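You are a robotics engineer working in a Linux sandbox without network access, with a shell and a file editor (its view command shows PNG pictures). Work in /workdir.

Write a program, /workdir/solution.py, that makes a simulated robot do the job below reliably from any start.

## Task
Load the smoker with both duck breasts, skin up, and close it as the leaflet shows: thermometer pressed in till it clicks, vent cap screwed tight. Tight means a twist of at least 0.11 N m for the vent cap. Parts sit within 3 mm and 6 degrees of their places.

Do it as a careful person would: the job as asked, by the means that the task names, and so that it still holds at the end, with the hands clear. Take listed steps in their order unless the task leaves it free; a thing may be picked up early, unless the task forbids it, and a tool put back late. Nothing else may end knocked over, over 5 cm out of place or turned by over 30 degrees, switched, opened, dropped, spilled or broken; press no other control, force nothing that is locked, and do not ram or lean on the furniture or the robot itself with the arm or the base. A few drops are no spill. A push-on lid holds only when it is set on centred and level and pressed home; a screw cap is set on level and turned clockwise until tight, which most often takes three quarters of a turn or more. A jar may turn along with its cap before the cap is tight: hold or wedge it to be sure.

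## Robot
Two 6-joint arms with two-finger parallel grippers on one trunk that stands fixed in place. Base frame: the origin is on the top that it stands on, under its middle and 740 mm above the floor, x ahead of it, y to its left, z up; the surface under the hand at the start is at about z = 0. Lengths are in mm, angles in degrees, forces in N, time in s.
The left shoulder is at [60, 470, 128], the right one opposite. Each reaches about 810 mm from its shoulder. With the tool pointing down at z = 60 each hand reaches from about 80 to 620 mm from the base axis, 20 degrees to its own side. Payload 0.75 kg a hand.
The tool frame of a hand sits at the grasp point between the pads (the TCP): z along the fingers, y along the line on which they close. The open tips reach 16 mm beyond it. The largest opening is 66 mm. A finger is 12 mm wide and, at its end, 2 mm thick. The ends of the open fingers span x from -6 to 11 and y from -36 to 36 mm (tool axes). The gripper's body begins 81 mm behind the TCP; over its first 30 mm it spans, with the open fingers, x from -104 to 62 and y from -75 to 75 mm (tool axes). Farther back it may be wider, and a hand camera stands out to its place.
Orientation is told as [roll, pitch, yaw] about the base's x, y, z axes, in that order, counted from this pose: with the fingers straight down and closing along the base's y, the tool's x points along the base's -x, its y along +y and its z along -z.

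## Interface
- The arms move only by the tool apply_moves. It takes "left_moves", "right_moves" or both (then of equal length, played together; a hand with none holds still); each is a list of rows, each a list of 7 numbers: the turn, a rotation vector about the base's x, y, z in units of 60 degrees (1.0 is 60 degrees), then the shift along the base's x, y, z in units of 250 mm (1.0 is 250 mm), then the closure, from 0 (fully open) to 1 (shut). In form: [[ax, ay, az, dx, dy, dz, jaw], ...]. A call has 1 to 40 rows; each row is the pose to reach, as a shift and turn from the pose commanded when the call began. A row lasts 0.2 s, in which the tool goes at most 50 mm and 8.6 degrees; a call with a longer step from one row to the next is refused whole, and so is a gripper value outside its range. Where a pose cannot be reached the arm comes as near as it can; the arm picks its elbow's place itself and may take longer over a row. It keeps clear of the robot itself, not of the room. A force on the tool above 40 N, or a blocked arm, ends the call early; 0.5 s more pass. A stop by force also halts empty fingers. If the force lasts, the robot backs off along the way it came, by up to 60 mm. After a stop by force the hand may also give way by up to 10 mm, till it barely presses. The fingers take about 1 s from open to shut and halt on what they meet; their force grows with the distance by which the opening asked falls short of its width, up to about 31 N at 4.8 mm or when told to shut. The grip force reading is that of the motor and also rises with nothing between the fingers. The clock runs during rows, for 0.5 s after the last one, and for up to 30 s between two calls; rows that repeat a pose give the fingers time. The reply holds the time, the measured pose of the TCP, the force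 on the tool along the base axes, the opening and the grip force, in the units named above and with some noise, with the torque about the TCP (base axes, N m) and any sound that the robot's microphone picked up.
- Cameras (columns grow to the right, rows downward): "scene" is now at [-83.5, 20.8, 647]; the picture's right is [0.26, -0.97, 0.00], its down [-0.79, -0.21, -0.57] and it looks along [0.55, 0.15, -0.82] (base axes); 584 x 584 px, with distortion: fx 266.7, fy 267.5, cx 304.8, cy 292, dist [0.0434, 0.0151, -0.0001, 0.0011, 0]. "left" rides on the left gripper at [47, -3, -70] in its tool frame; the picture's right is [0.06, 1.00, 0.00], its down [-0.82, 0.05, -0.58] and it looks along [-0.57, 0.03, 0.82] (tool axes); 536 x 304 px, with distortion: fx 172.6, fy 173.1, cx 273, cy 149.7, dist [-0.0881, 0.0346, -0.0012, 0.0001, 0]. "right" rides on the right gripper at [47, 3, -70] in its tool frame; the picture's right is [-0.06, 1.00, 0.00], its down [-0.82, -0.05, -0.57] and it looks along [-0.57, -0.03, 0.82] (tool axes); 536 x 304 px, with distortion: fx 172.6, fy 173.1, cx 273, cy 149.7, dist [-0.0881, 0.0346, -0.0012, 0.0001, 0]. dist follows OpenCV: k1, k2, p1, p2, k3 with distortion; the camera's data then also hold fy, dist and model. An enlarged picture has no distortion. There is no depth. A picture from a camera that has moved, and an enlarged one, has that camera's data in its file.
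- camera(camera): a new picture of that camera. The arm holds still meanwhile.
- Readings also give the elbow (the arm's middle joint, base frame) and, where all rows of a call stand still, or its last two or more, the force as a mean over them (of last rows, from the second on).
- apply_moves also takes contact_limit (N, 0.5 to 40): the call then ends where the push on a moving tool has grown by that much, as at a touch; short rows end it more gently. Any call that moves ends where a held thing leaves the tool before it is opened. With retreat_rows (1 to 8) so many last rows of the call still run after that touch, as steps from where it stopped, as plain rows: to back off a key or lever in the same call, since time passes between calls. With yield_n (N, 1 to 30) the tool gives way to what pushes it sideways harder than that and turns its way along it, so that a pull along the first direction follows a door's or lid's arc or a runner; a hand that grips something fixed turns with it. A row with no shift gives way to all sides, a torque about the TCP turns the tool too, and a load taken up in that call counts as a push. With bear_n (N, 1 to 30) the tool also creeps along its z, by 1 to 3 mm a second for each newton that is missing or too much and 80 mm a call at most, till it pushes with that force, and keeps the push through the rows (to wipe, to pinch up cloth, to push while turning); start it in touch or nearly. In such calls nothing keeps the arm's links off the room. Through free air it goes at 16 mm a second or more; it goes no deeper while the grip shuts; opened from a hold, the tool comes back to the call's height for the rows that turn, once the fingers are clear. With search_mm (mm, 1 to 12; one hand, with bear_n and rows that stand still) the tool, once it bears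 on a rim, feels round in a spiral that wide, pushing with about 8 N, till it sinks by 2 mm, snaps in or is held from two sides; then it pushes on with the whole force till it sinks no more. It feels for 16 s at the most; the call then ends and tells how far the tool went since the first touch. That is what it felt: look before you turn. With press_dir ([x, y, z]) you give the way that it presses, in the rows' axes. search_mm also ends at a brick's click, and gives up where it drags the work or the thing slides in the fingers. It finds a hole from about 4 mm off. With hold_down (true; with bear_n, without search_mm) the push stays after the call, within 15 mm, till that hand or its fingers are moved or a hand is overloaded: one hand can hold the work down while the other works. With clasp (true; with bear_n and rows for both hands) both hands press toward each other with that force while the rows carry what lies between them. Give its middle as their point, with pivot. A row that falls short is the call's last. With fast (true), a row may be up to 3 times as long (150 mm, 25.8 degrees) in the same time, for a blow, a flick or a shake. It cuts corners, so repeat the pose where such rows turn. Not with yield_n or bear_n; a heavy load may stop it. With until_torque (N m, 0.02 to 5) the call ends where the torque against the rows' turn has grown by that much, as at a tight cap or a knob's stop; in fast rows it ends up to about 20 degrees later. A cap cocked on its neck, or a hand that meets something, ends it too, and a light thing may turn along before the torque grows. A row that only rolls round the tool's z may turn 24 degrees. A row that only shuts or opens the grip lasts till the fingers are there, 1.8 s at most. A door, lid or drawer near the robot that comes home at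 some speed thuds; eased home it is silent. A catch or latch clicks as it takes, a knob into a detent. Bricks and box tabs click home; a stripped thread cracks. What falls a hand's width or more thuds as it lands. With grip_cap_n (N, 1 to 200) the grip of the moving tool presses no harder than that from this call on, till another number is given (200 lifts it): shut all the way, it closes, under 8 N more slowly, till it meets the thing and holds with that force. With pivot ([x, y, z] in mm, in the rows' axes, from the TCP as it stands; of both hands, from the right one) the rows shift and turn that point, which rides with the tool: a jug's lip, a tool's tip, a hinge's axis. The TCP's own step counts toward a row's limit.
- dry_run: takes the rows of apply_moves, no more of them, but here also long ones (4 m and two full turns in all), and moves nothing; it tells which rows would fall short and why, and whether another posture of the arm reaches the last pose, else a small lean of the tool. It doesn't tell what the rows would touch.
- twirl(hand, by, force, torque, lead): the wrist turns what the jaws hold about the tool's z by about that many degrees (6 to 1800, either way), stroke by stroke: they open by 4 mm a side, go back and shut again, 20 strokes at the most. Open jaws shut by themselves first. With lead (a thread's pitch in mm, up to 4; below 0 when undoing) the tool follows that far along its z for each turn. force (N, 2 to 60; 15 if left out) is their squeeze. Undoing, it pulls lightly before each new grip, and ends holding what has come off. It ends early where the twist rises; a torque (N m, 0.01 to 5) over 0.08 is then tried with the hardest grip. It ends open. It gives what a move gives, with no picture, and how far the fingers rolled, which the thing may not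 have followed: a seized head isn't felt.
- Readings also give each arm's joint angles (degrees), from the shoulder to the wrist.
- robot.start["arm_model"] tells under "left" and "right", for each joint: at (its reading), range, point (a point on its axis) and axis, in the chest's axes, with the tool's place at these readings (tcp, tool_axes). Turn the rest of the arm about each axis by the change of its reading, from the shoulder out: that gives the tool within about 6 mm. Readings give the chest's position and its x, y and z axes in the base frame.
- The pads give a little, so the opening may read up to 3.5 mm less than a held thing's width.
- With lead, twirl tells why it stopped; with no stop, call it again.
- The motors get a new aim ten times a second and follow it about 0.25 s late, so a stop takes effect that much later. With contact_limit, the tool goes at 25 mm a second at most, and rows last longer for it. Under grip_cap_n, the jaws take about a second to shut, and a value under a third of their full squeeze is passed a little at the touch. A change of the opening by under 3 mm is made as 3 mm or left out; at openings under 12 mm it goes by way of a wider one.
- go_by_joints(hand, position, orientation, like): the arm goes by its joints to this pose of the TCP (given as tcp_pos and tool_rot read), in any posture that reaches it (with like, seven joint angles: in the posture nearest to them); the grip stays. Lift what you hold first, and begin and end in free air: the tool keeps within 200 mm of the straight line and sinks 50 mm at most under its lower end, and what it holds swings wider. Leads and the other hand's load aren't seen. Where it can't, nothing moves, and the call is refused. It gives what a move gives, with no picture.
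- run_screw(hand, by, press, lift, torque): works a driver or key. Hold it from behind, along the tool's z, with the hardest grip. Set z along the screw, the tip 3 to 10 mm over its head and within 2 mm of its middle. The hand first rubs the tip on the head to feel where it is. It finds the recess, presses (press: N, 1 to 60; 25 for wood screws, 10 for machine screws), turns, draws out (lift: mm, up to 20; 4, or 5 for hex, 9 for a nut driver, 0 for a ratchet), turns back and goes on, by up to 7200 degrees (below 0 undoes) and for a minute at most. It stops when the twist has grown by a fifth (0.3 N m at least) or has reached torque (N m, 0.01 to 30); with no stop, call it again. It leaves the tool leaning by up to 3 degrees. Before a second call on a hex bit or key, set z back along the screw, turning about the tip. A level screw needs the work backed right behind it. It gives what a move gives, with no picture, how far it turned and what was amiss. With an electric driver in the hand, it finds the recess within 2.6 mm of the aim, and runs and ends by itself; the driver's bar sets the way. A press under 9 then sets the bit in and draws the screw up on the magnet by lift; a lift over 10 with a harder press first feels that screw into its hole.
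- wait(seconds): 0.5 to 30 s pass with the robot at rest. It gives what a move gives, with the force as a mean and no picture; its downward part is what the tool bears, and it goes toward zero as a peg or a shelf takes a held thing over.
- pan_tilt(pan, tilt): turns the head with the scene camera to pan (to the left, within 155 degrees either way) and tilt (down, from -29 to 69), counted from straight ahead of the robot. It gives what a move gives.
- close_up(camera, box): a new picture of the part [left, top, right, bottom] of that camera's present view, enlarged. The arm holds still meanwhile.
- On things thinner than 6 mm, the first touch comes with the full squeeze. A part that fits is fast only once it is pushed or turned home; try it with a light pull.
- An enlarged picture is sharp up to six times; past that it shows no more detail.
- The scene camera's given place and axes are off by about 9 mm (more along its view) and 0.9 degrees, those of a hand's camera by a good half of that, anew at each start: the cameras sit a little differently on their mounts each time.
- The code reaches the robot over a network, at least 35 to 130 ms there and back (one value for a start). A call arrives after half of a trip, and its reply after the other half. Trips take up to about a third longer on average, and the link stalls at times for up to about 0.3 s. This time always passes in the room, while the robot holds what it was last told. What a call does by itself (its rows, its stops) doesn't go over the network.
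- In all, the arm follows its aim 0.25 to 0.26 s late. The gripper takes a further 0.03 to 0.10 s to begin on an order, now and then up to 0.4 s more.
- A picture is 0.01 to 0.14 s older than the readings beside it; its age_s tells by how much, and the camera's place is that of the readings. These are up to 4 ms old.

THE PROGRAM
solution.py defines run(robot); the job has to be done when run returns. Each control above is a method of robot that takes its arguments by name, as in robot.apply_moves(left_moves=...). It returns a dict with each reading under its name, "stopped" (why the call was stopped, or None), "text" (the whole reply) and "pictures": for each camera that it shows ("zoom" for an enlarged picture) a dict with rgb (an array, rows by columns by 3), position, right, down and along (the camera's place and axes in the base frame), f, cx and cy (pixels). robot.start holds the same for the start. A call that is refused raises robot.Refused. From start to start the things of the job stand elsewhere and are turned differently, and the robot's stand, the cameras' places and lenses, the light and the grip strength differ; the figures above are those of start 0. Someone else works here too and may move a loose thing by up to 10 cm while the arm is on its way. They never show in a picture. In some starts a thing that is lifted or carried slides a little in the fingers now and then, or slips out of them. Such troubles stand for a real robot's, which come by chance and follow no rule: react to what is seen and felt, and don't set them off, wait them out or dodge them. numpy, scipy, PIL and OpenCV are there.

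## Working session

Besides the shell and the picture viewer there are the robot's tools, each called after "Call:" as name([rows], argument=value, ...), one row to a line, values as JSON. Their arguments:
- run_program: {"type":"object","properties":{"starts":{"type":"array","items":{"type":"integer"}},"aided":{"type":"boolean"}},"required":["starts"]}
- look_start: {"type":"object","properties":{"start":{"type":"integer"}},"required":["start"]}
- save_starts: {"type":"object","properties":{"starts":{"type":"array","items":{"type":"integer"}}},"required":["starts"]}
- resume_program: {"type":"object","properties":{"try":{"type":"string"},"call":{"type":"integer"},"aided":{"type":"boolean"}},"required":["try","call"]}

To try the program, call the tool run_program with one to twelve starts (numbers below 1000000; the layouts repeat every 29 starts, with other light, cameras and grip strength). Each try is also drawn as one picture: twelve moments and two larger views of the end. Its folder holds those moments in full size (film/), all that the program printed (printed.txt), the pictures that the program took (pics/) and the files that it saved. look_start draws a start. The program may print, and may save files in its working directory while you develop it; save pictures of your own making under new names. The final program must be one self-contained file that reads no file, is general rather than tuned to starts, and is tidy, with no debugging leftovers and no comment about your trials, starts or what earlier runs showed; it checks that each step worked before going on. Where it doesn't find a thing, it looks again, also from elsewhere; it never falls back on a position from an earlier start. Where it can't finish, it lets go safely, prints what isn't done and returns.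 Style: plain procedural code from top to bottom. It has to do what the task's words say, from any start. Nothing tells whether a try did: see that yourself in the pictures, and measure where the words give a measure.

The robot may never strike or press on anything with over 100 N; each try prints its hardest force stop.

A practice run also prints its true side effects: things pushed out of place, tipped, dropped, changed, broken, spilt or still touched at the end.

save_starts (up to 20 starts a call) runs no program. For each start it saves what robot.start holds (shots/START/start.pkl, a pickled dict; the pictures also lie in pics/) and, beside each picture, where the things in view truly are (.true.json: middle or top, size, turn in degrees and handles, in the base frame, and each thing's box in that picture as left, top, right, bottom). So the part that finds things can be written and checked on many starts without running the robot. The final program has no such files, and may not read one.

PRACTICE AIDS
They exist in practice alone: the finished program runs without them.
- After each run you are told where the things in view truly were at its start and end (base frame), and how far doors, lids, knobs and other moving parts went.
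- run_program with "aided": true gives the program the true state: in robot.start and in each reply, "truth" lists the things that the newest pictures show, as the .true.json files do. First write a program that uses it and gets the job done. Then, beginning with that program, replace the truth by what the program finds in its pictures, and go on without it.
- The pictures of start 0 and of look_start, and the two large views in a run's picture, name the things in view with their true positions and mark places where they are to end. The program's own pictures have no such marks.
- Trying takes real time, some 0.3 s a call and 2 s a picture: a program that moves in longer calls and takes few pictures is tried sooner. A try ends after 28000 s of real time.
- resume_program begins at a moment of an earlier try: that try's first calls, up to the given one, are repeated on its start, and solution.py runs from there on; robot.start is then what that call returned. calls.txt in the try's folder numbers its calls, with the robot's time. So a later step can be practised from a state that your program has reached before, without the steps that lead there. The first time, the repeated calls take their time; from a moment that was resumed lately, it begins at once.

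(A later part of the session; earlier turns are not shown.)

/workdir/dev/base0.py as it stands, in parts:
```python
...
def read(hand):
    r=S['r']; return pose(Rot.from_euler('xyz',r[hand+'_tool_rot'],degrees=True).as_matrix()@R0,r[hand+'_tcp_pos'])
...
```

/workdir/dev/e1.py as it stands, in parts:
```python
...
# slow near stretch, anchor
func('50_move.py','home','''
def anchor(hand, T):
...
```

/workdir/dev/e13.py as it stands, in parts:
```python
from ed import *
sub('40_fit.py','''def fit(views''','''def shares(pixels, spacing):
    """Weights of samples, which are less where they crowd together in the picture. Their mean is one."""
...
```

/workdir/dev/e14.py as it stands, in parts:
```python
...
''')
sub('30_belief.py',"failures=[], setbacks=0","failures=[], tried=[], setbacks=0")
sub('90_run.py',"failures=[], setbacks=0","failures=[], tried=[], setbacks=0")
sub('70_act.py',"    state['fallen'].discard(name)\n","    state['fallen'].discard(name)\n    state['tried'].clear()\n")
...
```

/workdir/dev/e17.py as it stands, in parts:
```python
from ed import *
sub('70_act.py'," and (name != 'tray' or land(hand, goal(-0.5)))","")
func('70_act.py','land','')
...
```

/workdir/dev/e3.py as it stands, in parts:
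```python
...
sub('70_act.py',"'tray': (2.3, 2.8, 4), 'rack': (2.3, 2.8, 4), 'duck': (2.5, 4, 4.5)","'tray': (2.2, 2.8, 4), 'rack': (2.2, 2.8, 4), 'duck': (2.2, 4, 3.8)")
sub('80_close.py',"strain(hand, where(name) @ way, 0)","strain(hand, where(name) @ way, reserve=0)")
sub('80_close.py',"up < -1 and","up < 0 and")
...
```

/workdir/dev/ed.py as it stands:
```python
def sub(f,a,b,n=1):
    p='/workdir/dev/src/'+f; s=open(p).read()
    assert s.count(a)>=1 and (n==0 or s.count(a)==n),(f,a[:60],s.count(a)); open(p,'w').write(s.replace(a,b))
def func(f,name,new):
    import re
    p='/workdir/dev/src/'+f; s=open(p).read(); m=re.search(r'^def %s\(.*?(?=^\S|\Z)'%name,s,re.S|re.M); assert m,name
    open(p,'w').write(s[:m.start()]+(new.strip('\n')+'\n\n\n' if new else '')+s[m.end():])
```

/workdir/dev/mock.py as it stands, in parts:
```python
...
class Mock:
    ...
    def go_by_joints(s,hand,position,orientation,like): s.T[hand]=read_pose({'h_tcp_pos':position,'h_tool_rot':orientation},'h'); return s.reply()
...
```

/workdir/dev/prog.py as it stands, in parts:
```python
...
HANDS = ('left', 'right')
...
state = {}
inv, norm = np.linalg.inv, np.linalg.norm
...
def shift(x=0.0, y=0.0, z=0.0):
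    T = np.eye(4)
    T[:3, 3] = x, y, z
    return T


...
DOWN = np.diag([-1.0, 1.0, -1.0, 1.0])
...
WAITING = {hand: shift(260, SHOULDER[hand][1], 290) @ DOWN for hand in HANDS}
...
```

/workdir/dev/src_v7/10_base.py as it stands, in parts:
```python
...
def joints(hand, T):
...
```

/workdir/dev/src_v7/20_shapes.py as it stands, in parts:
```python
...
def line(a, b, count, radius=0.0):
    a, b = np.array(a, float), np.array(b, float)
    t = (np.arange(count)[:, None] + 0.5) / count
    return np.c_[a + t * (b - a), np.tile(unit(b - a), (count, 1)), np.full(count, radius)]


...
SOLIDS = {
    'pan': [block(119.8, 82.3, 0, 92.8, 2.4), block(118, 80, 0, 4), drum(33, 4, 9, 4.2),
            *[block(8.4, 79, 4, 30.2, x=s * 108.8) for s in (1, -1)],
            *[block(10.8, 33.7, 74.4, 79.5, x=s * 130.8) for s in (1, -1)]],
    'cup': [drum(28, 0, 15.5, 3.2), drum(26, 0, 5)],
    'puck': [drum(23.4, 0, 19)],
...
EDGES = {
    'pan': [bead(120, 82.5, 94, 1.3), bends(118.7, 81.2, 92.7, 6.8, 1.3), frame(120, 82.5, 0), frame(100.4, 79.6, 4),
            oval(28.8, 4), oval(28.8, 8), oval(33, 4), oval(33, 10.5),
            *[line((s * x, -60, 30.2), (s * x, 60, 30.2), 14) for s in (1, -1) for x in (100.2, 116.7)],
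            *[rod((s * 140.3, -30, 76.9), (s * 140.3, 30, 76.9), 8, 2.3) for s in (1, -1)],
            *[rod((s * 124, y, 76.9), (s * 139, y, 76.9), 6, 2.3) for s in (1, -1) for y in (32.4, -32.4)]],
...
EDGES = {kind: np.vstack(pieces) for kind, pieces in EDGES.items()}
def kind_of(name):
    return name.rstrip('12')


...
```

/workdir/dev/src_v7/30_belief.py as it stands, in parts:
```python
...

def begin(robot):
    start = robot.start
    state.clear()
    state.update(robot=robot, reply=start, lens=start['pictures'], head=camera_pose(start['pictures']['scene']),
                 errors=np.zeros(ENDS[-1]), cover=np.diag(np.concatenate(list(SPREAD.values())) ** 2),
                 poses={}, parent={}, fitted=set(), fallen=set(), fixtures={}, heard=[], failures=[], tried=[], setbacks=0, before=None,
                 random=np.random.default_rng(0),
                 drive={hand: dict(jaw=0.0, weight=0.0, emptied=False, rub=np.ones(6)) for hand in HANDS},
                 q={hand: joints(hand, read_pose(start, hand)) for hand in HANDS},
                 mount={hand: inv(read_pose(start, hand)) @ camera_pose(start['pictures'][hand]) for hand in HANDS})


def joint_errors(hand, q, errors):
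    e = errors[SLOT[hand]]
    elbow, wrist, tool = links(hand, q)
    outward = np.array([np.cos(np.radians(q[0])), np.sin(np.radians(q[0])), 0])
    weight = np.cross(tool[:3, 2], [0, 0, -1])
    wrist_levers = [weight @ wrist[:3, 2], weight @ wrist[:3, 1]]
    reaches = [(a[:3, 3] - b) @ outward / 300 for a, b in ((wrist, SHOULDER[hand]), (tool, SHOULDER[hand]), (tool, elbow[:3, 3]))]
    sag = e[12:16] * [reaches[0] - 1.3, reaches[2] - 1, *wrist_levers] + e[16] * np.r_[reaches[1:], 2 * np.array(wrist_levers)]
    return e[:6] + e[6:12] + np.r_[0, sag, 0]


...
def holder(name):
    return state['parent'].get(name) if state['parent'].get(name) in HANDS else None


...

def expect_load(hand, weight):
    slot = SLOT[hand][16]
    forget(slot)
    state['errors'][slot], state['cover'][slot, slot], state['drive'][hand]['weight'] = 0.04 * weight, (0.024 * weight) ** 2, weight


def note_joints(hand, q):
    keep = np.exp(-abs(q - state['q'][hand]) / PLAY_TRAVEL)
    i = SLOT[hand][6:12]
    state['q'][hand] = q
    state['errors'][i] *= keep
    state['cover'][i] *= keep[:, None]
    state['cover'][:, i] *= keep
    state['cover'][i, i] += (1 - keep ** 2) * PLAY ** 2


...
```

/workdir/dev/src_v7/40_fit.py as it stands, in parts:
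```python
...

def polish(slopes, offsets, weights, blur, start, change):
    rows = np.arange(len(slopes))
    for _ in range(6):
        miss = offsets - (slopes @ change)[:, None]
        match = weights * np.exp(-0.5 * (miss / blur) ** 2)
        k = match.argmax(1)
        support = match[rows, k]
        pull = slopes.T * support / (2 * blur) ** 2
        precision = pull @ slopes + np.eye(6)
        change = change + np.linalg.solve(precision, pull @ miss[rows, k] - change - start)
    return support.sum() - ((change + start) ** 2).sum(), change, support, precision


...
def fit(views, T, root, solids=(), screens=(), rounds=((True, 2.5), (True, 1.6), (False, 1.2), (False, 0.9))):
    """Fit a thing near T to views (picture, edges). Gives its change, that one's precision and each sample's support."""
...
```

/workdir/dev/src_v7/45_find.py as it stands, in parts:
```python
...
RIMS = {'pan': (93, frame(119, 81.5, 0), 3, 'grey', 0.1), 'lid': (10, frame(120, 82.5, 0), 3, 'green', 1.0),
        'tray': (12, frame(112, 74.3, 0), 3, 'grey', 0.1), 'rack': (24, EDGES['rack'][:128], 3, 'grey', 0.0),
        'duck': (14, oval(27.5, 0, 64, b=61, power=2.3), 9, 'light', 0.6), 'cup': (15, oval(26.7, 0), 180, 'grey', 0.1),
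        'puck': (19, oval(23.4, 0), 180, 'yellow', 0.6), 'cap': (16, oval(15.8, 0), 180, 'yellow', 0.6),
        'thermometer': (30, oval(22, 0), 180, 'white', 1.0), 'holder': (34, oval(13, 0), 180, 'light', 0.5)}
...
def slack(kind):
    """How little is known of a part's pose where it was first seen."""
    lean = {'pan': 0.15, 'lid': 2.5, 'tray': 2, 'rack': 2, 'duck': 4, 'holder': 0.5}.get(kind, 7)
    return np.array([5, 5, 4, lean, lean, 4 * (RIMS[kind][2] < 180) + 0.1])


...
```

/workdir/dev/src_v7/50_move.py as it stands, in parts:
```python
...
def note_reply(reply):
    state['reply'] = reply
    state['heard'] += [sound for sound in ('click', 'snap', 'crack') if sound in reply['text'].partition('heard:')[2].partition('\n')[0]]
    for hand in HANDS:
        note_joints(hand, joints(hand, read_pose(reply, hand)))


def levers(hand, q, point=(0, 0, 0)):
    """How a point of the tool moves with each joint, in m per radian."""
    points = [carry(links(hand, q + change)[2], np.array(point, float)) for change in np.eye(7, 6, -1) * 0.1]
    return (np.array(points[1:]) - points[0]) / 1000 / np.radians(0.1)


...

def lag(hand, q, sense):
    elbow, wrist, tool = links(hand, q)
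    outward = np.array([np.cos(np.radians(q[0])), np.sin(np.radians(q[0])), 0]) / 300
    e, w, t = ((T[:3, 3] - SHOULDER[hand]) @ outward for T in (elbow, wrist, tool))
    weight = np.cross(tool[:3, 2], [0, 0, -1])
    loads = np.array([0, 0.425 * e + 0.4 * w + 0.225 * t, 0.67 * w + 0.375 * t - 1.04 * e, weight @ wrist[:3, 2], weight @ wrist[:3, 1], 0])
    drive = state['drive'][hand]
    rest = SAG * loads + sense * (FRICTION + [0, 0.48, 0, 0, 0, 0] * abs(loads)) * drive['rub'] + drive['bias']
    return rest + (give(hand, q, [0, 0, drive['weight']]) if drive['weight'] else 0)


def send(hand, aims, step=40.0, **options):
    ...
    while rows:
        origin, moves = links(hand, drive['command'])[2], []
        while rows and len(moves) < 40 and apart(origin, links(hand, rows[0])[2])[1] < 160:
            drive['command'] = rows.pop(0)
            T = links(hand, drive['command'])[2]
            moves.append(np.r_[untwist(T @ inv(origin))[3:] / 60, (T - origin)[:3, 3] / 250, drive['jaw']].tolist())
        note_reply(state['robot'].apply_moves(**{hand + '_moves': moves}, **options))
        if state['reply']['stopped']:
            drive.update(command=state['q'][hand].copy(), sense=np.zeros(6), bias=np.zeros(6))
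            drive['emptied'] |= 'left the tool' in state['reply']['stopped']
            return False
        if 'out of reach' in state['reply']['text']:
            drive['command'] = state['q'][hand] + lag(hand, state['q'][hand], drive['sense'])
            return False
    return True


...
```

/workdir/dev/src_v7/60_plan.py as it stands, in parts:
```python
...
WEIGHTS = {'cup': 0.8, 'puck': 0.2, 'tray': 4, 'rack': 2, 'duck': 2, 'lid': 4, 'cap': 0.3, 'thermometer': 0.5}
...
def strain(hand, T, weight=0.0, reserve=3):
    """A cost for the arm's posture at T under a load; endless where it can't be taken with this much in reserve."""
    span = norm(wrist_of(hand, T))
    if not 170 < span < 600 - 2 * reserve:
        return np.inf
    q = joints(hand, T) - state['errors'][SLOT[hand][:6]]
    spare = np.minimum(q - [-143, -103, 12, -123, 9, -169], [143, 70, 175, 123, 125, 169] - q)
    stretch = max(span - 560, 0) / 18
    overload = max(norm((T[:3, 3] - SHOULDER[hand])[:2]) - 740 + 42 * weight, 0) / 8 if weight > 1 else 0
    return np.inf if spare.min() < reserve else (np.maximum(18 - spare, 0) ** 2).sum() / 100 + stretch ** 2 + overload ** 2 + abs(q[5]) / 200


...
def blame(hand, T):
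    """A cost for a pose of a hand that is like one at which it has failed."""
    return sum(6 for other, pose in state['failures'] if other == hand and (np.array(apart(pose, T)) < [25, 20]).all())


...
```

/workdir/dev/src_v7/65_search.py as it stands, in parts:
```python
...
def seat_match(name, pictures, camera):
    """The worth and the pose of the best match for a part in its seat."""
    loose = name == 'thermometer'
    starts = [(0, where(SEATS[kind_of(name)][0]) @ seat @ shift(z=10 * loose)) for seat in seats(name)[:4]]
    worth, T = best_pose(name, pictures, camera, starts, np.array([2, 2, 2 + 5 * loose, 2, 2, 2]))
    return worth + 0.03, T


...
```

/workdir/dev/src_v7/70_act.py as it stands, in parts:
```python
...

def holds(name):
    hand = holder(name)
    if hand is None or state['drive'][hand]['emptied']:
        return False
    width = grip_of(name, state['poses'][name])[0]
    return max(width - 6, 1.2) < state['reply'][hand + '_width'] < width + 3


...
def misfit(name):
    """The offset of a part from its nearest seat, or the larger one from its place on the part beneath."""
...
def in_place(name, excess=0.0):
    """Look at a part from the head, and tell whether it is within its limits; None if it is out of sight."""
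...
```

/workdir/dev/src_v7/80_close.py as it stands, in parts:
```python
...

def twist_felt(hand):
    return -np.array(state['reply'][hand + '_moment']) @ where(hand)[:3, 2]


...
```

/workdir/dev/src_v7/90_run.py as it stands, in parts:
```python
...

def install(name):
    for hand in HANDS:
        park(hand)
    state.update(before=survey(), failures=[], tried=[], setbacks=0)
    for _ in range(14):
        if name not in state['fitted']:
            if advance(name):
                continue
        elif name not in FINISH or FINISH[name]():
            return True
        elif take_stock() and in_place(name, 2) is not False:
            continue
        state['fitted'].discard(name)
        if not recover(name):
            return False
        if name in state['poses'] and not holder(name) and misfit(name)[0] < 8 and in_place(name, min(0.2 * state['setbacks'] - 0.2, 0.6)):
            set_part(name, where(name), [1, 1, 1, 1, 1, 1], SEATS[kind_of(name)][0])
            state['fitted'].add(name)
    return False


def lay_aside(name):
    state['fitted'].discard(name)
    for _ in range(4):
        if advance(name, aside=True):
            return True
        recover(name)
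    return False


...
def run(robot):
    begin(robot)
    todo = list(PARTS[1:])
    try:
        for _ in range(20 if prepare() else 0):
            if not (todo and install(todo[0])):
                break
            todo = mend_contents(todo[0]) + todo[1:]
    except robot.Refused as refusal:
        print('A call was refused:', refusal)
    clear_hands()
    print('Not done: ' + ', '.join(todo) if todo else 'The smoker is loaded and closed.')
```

View /workdir/view/a.png

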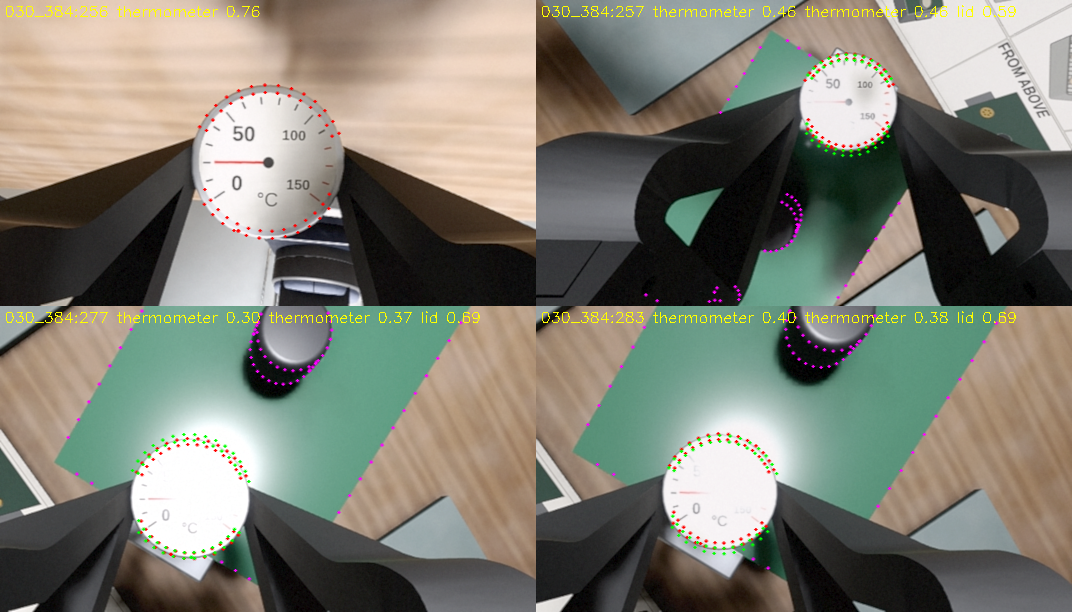

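```bash
cd /workdir/dev; python - <<'EOF'
import glob,re,numpy as np
for d in sorted(glob.glob('/workdir/runs/030_*')):
    L=open(d+'/log.txt').read(); L=L[L.rindex('CLOSE_IN cap'):]
    M=[(float(a),int(b)) for a,b in re.findall(r'Mz (\S+) q5 (\S+)',L)]; m=np.array([a for a,_ in M])
    print(d[-3:],len(m),'free %.3f..%.3f'%tuple(np.percentile(m[:-10],[5,95])),'last',m[-7:].round(2).tolist(),[b for _,b in M[-7:]][::3], 'crack' in open(d+'/log.txt').read())
EOF
python - <<'EOF'
import ast,re,collections
s=open('/workdir/dev/prog.py').read(); t=ast.parse(s)
names=[n.name for n in t.body if isinstance(n,ast.FunctionDef)]+[x.id for n in t.body if isinstance(n,ast.Assign) for tg in n.targets for x in ast.walk(tg) if isinstance(x,ast.Name)]
use=collections.Counter(x.id for x in ast.walk(t) if isinstance(x,ast.Name) and isinstance(x.ctx,ast.Load))
print('unused',[n for n in names if not use[n]])
for f in t.body:
    if isinstance(f,ast.FunctionDef):
        st={x.id for x in ast.walk(f) if isinstance(x,ast.Name) and isinstance(x.ctx,ast.Store)}|{a.arg for a in f.args.args}
        ld={x.id for x in ast.walk(f) if isinstance(x,ast.Name) and isinstance(x.ctx,ast.Load)}
        if st-ld-{'_'}: print(f.name,st-ld-{'_'})
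print(collections.Counter(min(len(l)//10*10,150) for l in s.split('\n') if len(l)>=120), len(s.split('\n')))
EOF
```

```text
378 141 free 0.010..0.090 last [0.12, 0.19, 0.23, 0.23, 0.28, 0.29, 0.4] [31, 44, 53] False
380 141 free 0.001..0.102 last [0.17, 0.13, 0.24, 0.2, 0.26, 0.29, 0.43] [17, 31, 39] False
381 177 free -0.003..0.081 last [0.11, 0.18, 0.22, 0.24, 0.24, 0.3, 0.38] [36, 49, 58] False
384 145 free -0.010..0.100 last [0.01, 0.06, 0.16, 0.15, 0.19, 0.22, 0.37] [51, 70, 83] False
385 136 free 0.017..0.085 last [0.1, 0.12, 0.23, 0.22, 0.25, 0.28, 0.48] [5, 24, 32] False
389 140 free 0.001..0.081 last [0.17, 0.24, 0.25, 0.2, 0.22, 0.27, 0.28] [38, 47, 56] False
391 139 free 0.010..0.090 last [0.15, 0.17, 0.18, 0.21, 0.27, 0.2, 0.26] [3, 12, 20] False
395 138 free 0.006..0.082 last [0.07, 0.09, 0.16, 0.12, 0.28, 0.28, 0.52] [23, 42, 55] False
397 139 free 0.022..0.087 last [0.15, 0.18, 0.2, 0.21, 0.21, 0.27, 0.29] [28, 37, 46] False
398 139 free 0.010..0.102 last [0.11, 0.15, 0.16, 0.23, 0.23, 0.22, 0.39] [30, 44, 52] False
400 141 free 0.014..0.085 last [0.11, 0.16, 0.21, 0.26, 0.26, 0.24, 0.53] [46, 60, 68] False
403 139 free 0.011..0.082 last [0.13, 0.17, 0.19, 0.19, 0.21, 0.26, 0.37] [29, 43, 51] False
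unused ['run']
Counter({120: 38, 130: 34, 140: 10}) 1973
```

```bash
cd /workdir/dev; cat > e18.py <<'EOF'
from ed import *
func('50_move.py','anchor','''
def note_command(hand, q):
    state['drive'][hand].update(command=q.copy(), sense=np.zeros(6), bias=np.zeros(6))


def anchor(hand, T):
    """Go to a pose nearby by the joints, after which the commanded pose is known exactly."""
    R = T @ DOWN
    angles = np.degrees([np.arctan2(R[2, 1], R[2, 2]), np.arcsin(-R[2, 0]), np.arctan2(R[1, 0], R[0, 0])])
    try:
        note_reply(state['robot'].go_by_joints(hand=hand, position=T[:3, 3].tolist(), orientation=angles.tolist(),
                                               like=state['reply'][hand + '_joint angles']))
    except state['robot'].Refused:
        return
    note_command(hand, state['q'][hand] if state['reply']['stopped'] else joints(hand, T))
''')
sub('50_move.py',"            drive.update(command=state['q'][hand].copy(), sense=np.zeros(6), bias=np.zeros(6))\n","            note_command(hand, state['q'][hand])\n")
sub('90_run.py',"""    for hand in HANDS:
        anchor(hand, WAITING[hand])
""","""    for hand in HANDS:
        note_command(hand, state['q'][hand])
        anchor(hand, WAITING[hand])
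""")
EOF
python e18.py; ./build.sh; awk 'length>138 {print FILENAME": "$0}' src/*.py
```

```text
src/20_shapes.py:     return [(is_round, x, y, a + by, b + by, bottom - by, top + by, wall and wall + 2 * by) for is_round, x, y, a, b, bottom, top, wall in solids]
src/45_find.py: ROBOT_PARTS = [(True, 0, 0, 50, 50, 0, 700, 0), *[(True, 50, y, r, r, 0, top, 0) for y in (-470, 470) for r, top in ((110, 180), (95, 280))]]
src/45_find.py:              'yellow': (np.minimum(r, g) - b + glare - 0.26) / 0.2, 'blue': (b - np.maximum(r, g) - 0.1) / 0.1, 'red': (r - g - 0.3) / 0.3}
src/45_find.py:         change, _, support = fit([(picture, EDGES[kind]) for picture in nearest[:4 if RIMS[kind][2] < 9 else 1]], view @ T, np.diag(spread),
src/45_find.py:     clouds = [carry(where(name), outline(EDGES[kind_of(name)], (inv(where(name)) @ eye)[:3, 3])[0]) for name in names if name in state['poses']]
src/50_move.py:     loads = np.array([0, 0.425 * e + 0.4 * w + 0.225 * t, 0.67 * w + 0.375 * t - 1.04 * e, weight @ wrist[:3, 2], weight @ wrist[:3, 1], 0])
src/60_plan.py:         points += [line(a, b, int(norm(a - b) / 14) + 1)[:, :3] for a, b in itertools.combinations(ends, 2) if (a != b).sum() == 1] + [ends]
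src/60_plan.py:     return np.inf if spare.min() < reserve else (np.maximum(18 - spare, 0) ** 2).sum() / 100 + stretch ** 2 + overload ** 2 + abs(q[5]) / 200
src/60_plan.py:     return [(grasp_pose(kind, azimuth, lean, roll, slide, from_below), (np.hypot(lean, roll) / 18) ** 2 + (abs(slide) - best_slide) ** 2 / 40)
src/60_plan.py:                 known[key] = max(strain(hand, shift(z=z) @ T, WEIGHTS[kind], 0 if held else 3) for z in (0, hovers[number])) + blame(hand, T)
src/65_search.py:             matches += [best_pose(name, pictures, 'scene', [(0, last[name][0])], slack(kind_of(name))), seat_match(name, pictures, 'scene')]
src/90_run.py:         if name in state['poses'] and not holder(name) and misfit(name)[0] < 8 and in_place(name, min(0.2 * state['setbacks'] - 0.2, 0.6)):
```

```bash
cd /workdir/dev; cat > e19.py <<'EOF'
from ed import *
sub('20_shapes.py',"""    return [(is_round, x, y, a + by, b + by, bottom - by, top + by, wall and wall + 2 * by) for is_round""","""    return [(is_round, x, y, a + by, b + by, bottom - by, top + by, wall and wall + 2 * by)
            for is_round""")
sub('45_find.py',"ROBOT_PARTS = [(True, 0, 0, 50, 50, 0, 700, 0), *[","ROBOT_PARTS = [(True, 0, 0, 50, 50, 0, 700, 0),\n               *[")
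sub('45_find.py',"""/ 0.2, 'blue': (b - np.maximum(r, g) - 0.1) / 0.1, 'red': (r - g - 0.3) / 0.3}""","""/ 0.2, 'blue': (b - np.maximum(r, g) - 0.1) / 0.1,
             'red': (r - g - 0.3) / 0.3}""")
sub('45_find.py',"""        change, _, support = fit([(picture, EDGES[kind]) for picture in nearest[:4 if RIMS[kind][2] < 9 else 1]], view @ T, np.diag(spread),
                                 SOLIDS[kind], screens, ((True, 2.2), (True, 1.5), (False, 1.0)))
""","""        views = [(picture, EDGES[kind]) for picture in nearest[:4 if RIMS[kind][2] < 9 else 1]]
        change, _, support = fit(views, view @ T, np.diag(spread), SOLIDS[kind], screens, ((True, 2.2), (True, 1.5), (False, 1.0)))
""")
sub('45_find.py',"""[:3, 3])[0]) for name in names if name in state['poses']]""","""[:3, 3])[0])
              for name in names if name in state['poses']]""")
sub('50_move.py',"""1.04 * e, weight @ wrist[:3, 2]""","""1.04 * e,
                      weight @ wrist[:3, 2]""")
sub('60_plan.py',"""        points += [line(a, b, int(norm(a - b) / 14) + 1)[:, :3] for a, b in itertools.combinations(ends, 2) if (a != b).sum() == 1] + [ends]
""","""        sides = [(a, b) for a, b in itertools.combinations(ends, 2) if (a != b).sum() == 1]
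        points += [line(a, b, int(norm(a - b) / 14) + 1)[:, :3] for a, b in sides] + [ends]
""")
sub('60_plan.py',"""    stretch = max(span - 560, 0) / 18
""","""    if spare.min() < reserve:
        return np.inf
    stretch = max(span - 560, 0) / 18
""")
sub('60_plan.py',"return np.inf if spare.min() < reserve else (np","return (np")
sub('60_plan.py',"""from_below), (np.hypot(lean, roll)""","""from_below),
             (np.hypot(lean, roll)""")
sub('60_plan.py',"""                known[key] = max(strain(hand, shift(z=z) @ T, WEIGHTS[kind], 0 if held else 3) for z in (0, hovers[number])) + blame(hand, T)
""","""                strains = [strain(hand, shift(z=z) @ T, WEIGHTS[kind], 0 if held else 3) for z in (0, hovers[number])]
                known[key] = max(strains) + blame(hand, T)
""")
sub('65_search.py',"slack(kind_of(name))), seat_match(name, pictures, 'scene')]","slack(kind_of(name))),\n                        seat_match(name, pictures, 'scene')]")
sub('90_run.py',"""        if name in state['poses'] and not holder(name) and misfit(name)[0] < 8 and in_place(name, min(0.2 * state['setbacks'] - 0.2, 0.6)):
""","""        excess = min(0.2 * state['setbacks'] - 0.2, 0.6)
        if name in state['poses'] and not holder(name) and misfit(name)[0] < 8 and in_place(name, excess):
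""")
sub('90_run.py',"def install(name):\n",'def install(name):\n    """Get a part into its seat and, if it is the thermometer or the cap, make it fast there."""\n')
sub('90_run.py',"def lay_aside(name):\n",'def lay_aside(name):\n    """Put a part on a free place of the table."""\n')
sub('90_run.py',"""    except robot.Refused as refusal:
        print('A call was refused:', refusal)
""","""    except (robot.Refused, np.linalg.LinAlgError) as error:
        print('The work was broken off:', error)
""")
sub('30_belief.py',"def begin(robot):\n",'def begin(robot):\n    """Set up the state, in which no part is known yet."""\n')
sub('30_belief.py',"def joint_errors(hand, q, errors):\n",'def joint_errors(hand, q, errors):\n    """By how much the true joint angles differ from the readings q."""\n')
sub('30_belief.py',"def note_joints(hand, q):\n",'def note_joints(hand, q):\n    """Take in new readings. A joint\'s play is forgotten as it moves."""\n')
sub('30_belief.py',"def expect_load(hand, weight):\n",'def expect_load(hand, weight):\n    """Believe that an arm sags under this weight (N)."""\n')
sub('40_fit.py',"def polish(slopes, offsets, weights, blur, start, change):\n",'def polish(slopes, offsets, weights, blur, start, change):\n    """Refine a pose change by weighted least squares: (merit, change, each sample\'s support, precision)."""\n')
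sub('50_move.py',"def lag(hand, q, sense):\n",'def lag(hand, q, sense):\n    """By how much the command has to lead the joints for them to rest at q, having moved in this sense."""\n')
sub('70_act.py',"def holds(name):\n",'def holds(name):\n    """Whether the jaws\' opening shows that the part is still in them."""\n')
sub('80_close.py',"def twist_felt(hand):\n",'def twist_felt(hand):\n    """The torque against a clockwise turn of the tool, in N m."""\n')
EOF
python e19.py; ./build.sh; timeout 550 python mock.py exp12 2 9 2>&1 | tail -4; cp prog.py ../solution.py; cp -r src src_v8; grep -n -i -E "start [0-9]|trial|run [0-9]|earlier|debug|open\(" ../solution.py
```

```text
The smoker is loaded and closed.
== 2 435s 528c cpu 13 cup:l0 puc:l0 tra:l0 rac:l0 duc:l8 duc:r24 lid:r0 >170,0 lid:l0 the:r164 the:l24 >98,0 cap:r16 >110,0 cap:l8
The smoker is loaded and closed.
== 9 412s 572c cpu 14 cup:l0 puc:l0 tra:l0 rac:l0 duc:l8 duc:r16 >110,0 duc:l16 lid:r0 >170,-60 lid:l0 the:r16 >101,0 the:l16 cap:l0
563:        trials = [np.zeros(6)] + (guesses(*data, blur, total) if wide else [])
564:        _, change, support, precision = max((polish(*data, blur, total, trial) for trial in trials), key=lambda result: result[0])
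```

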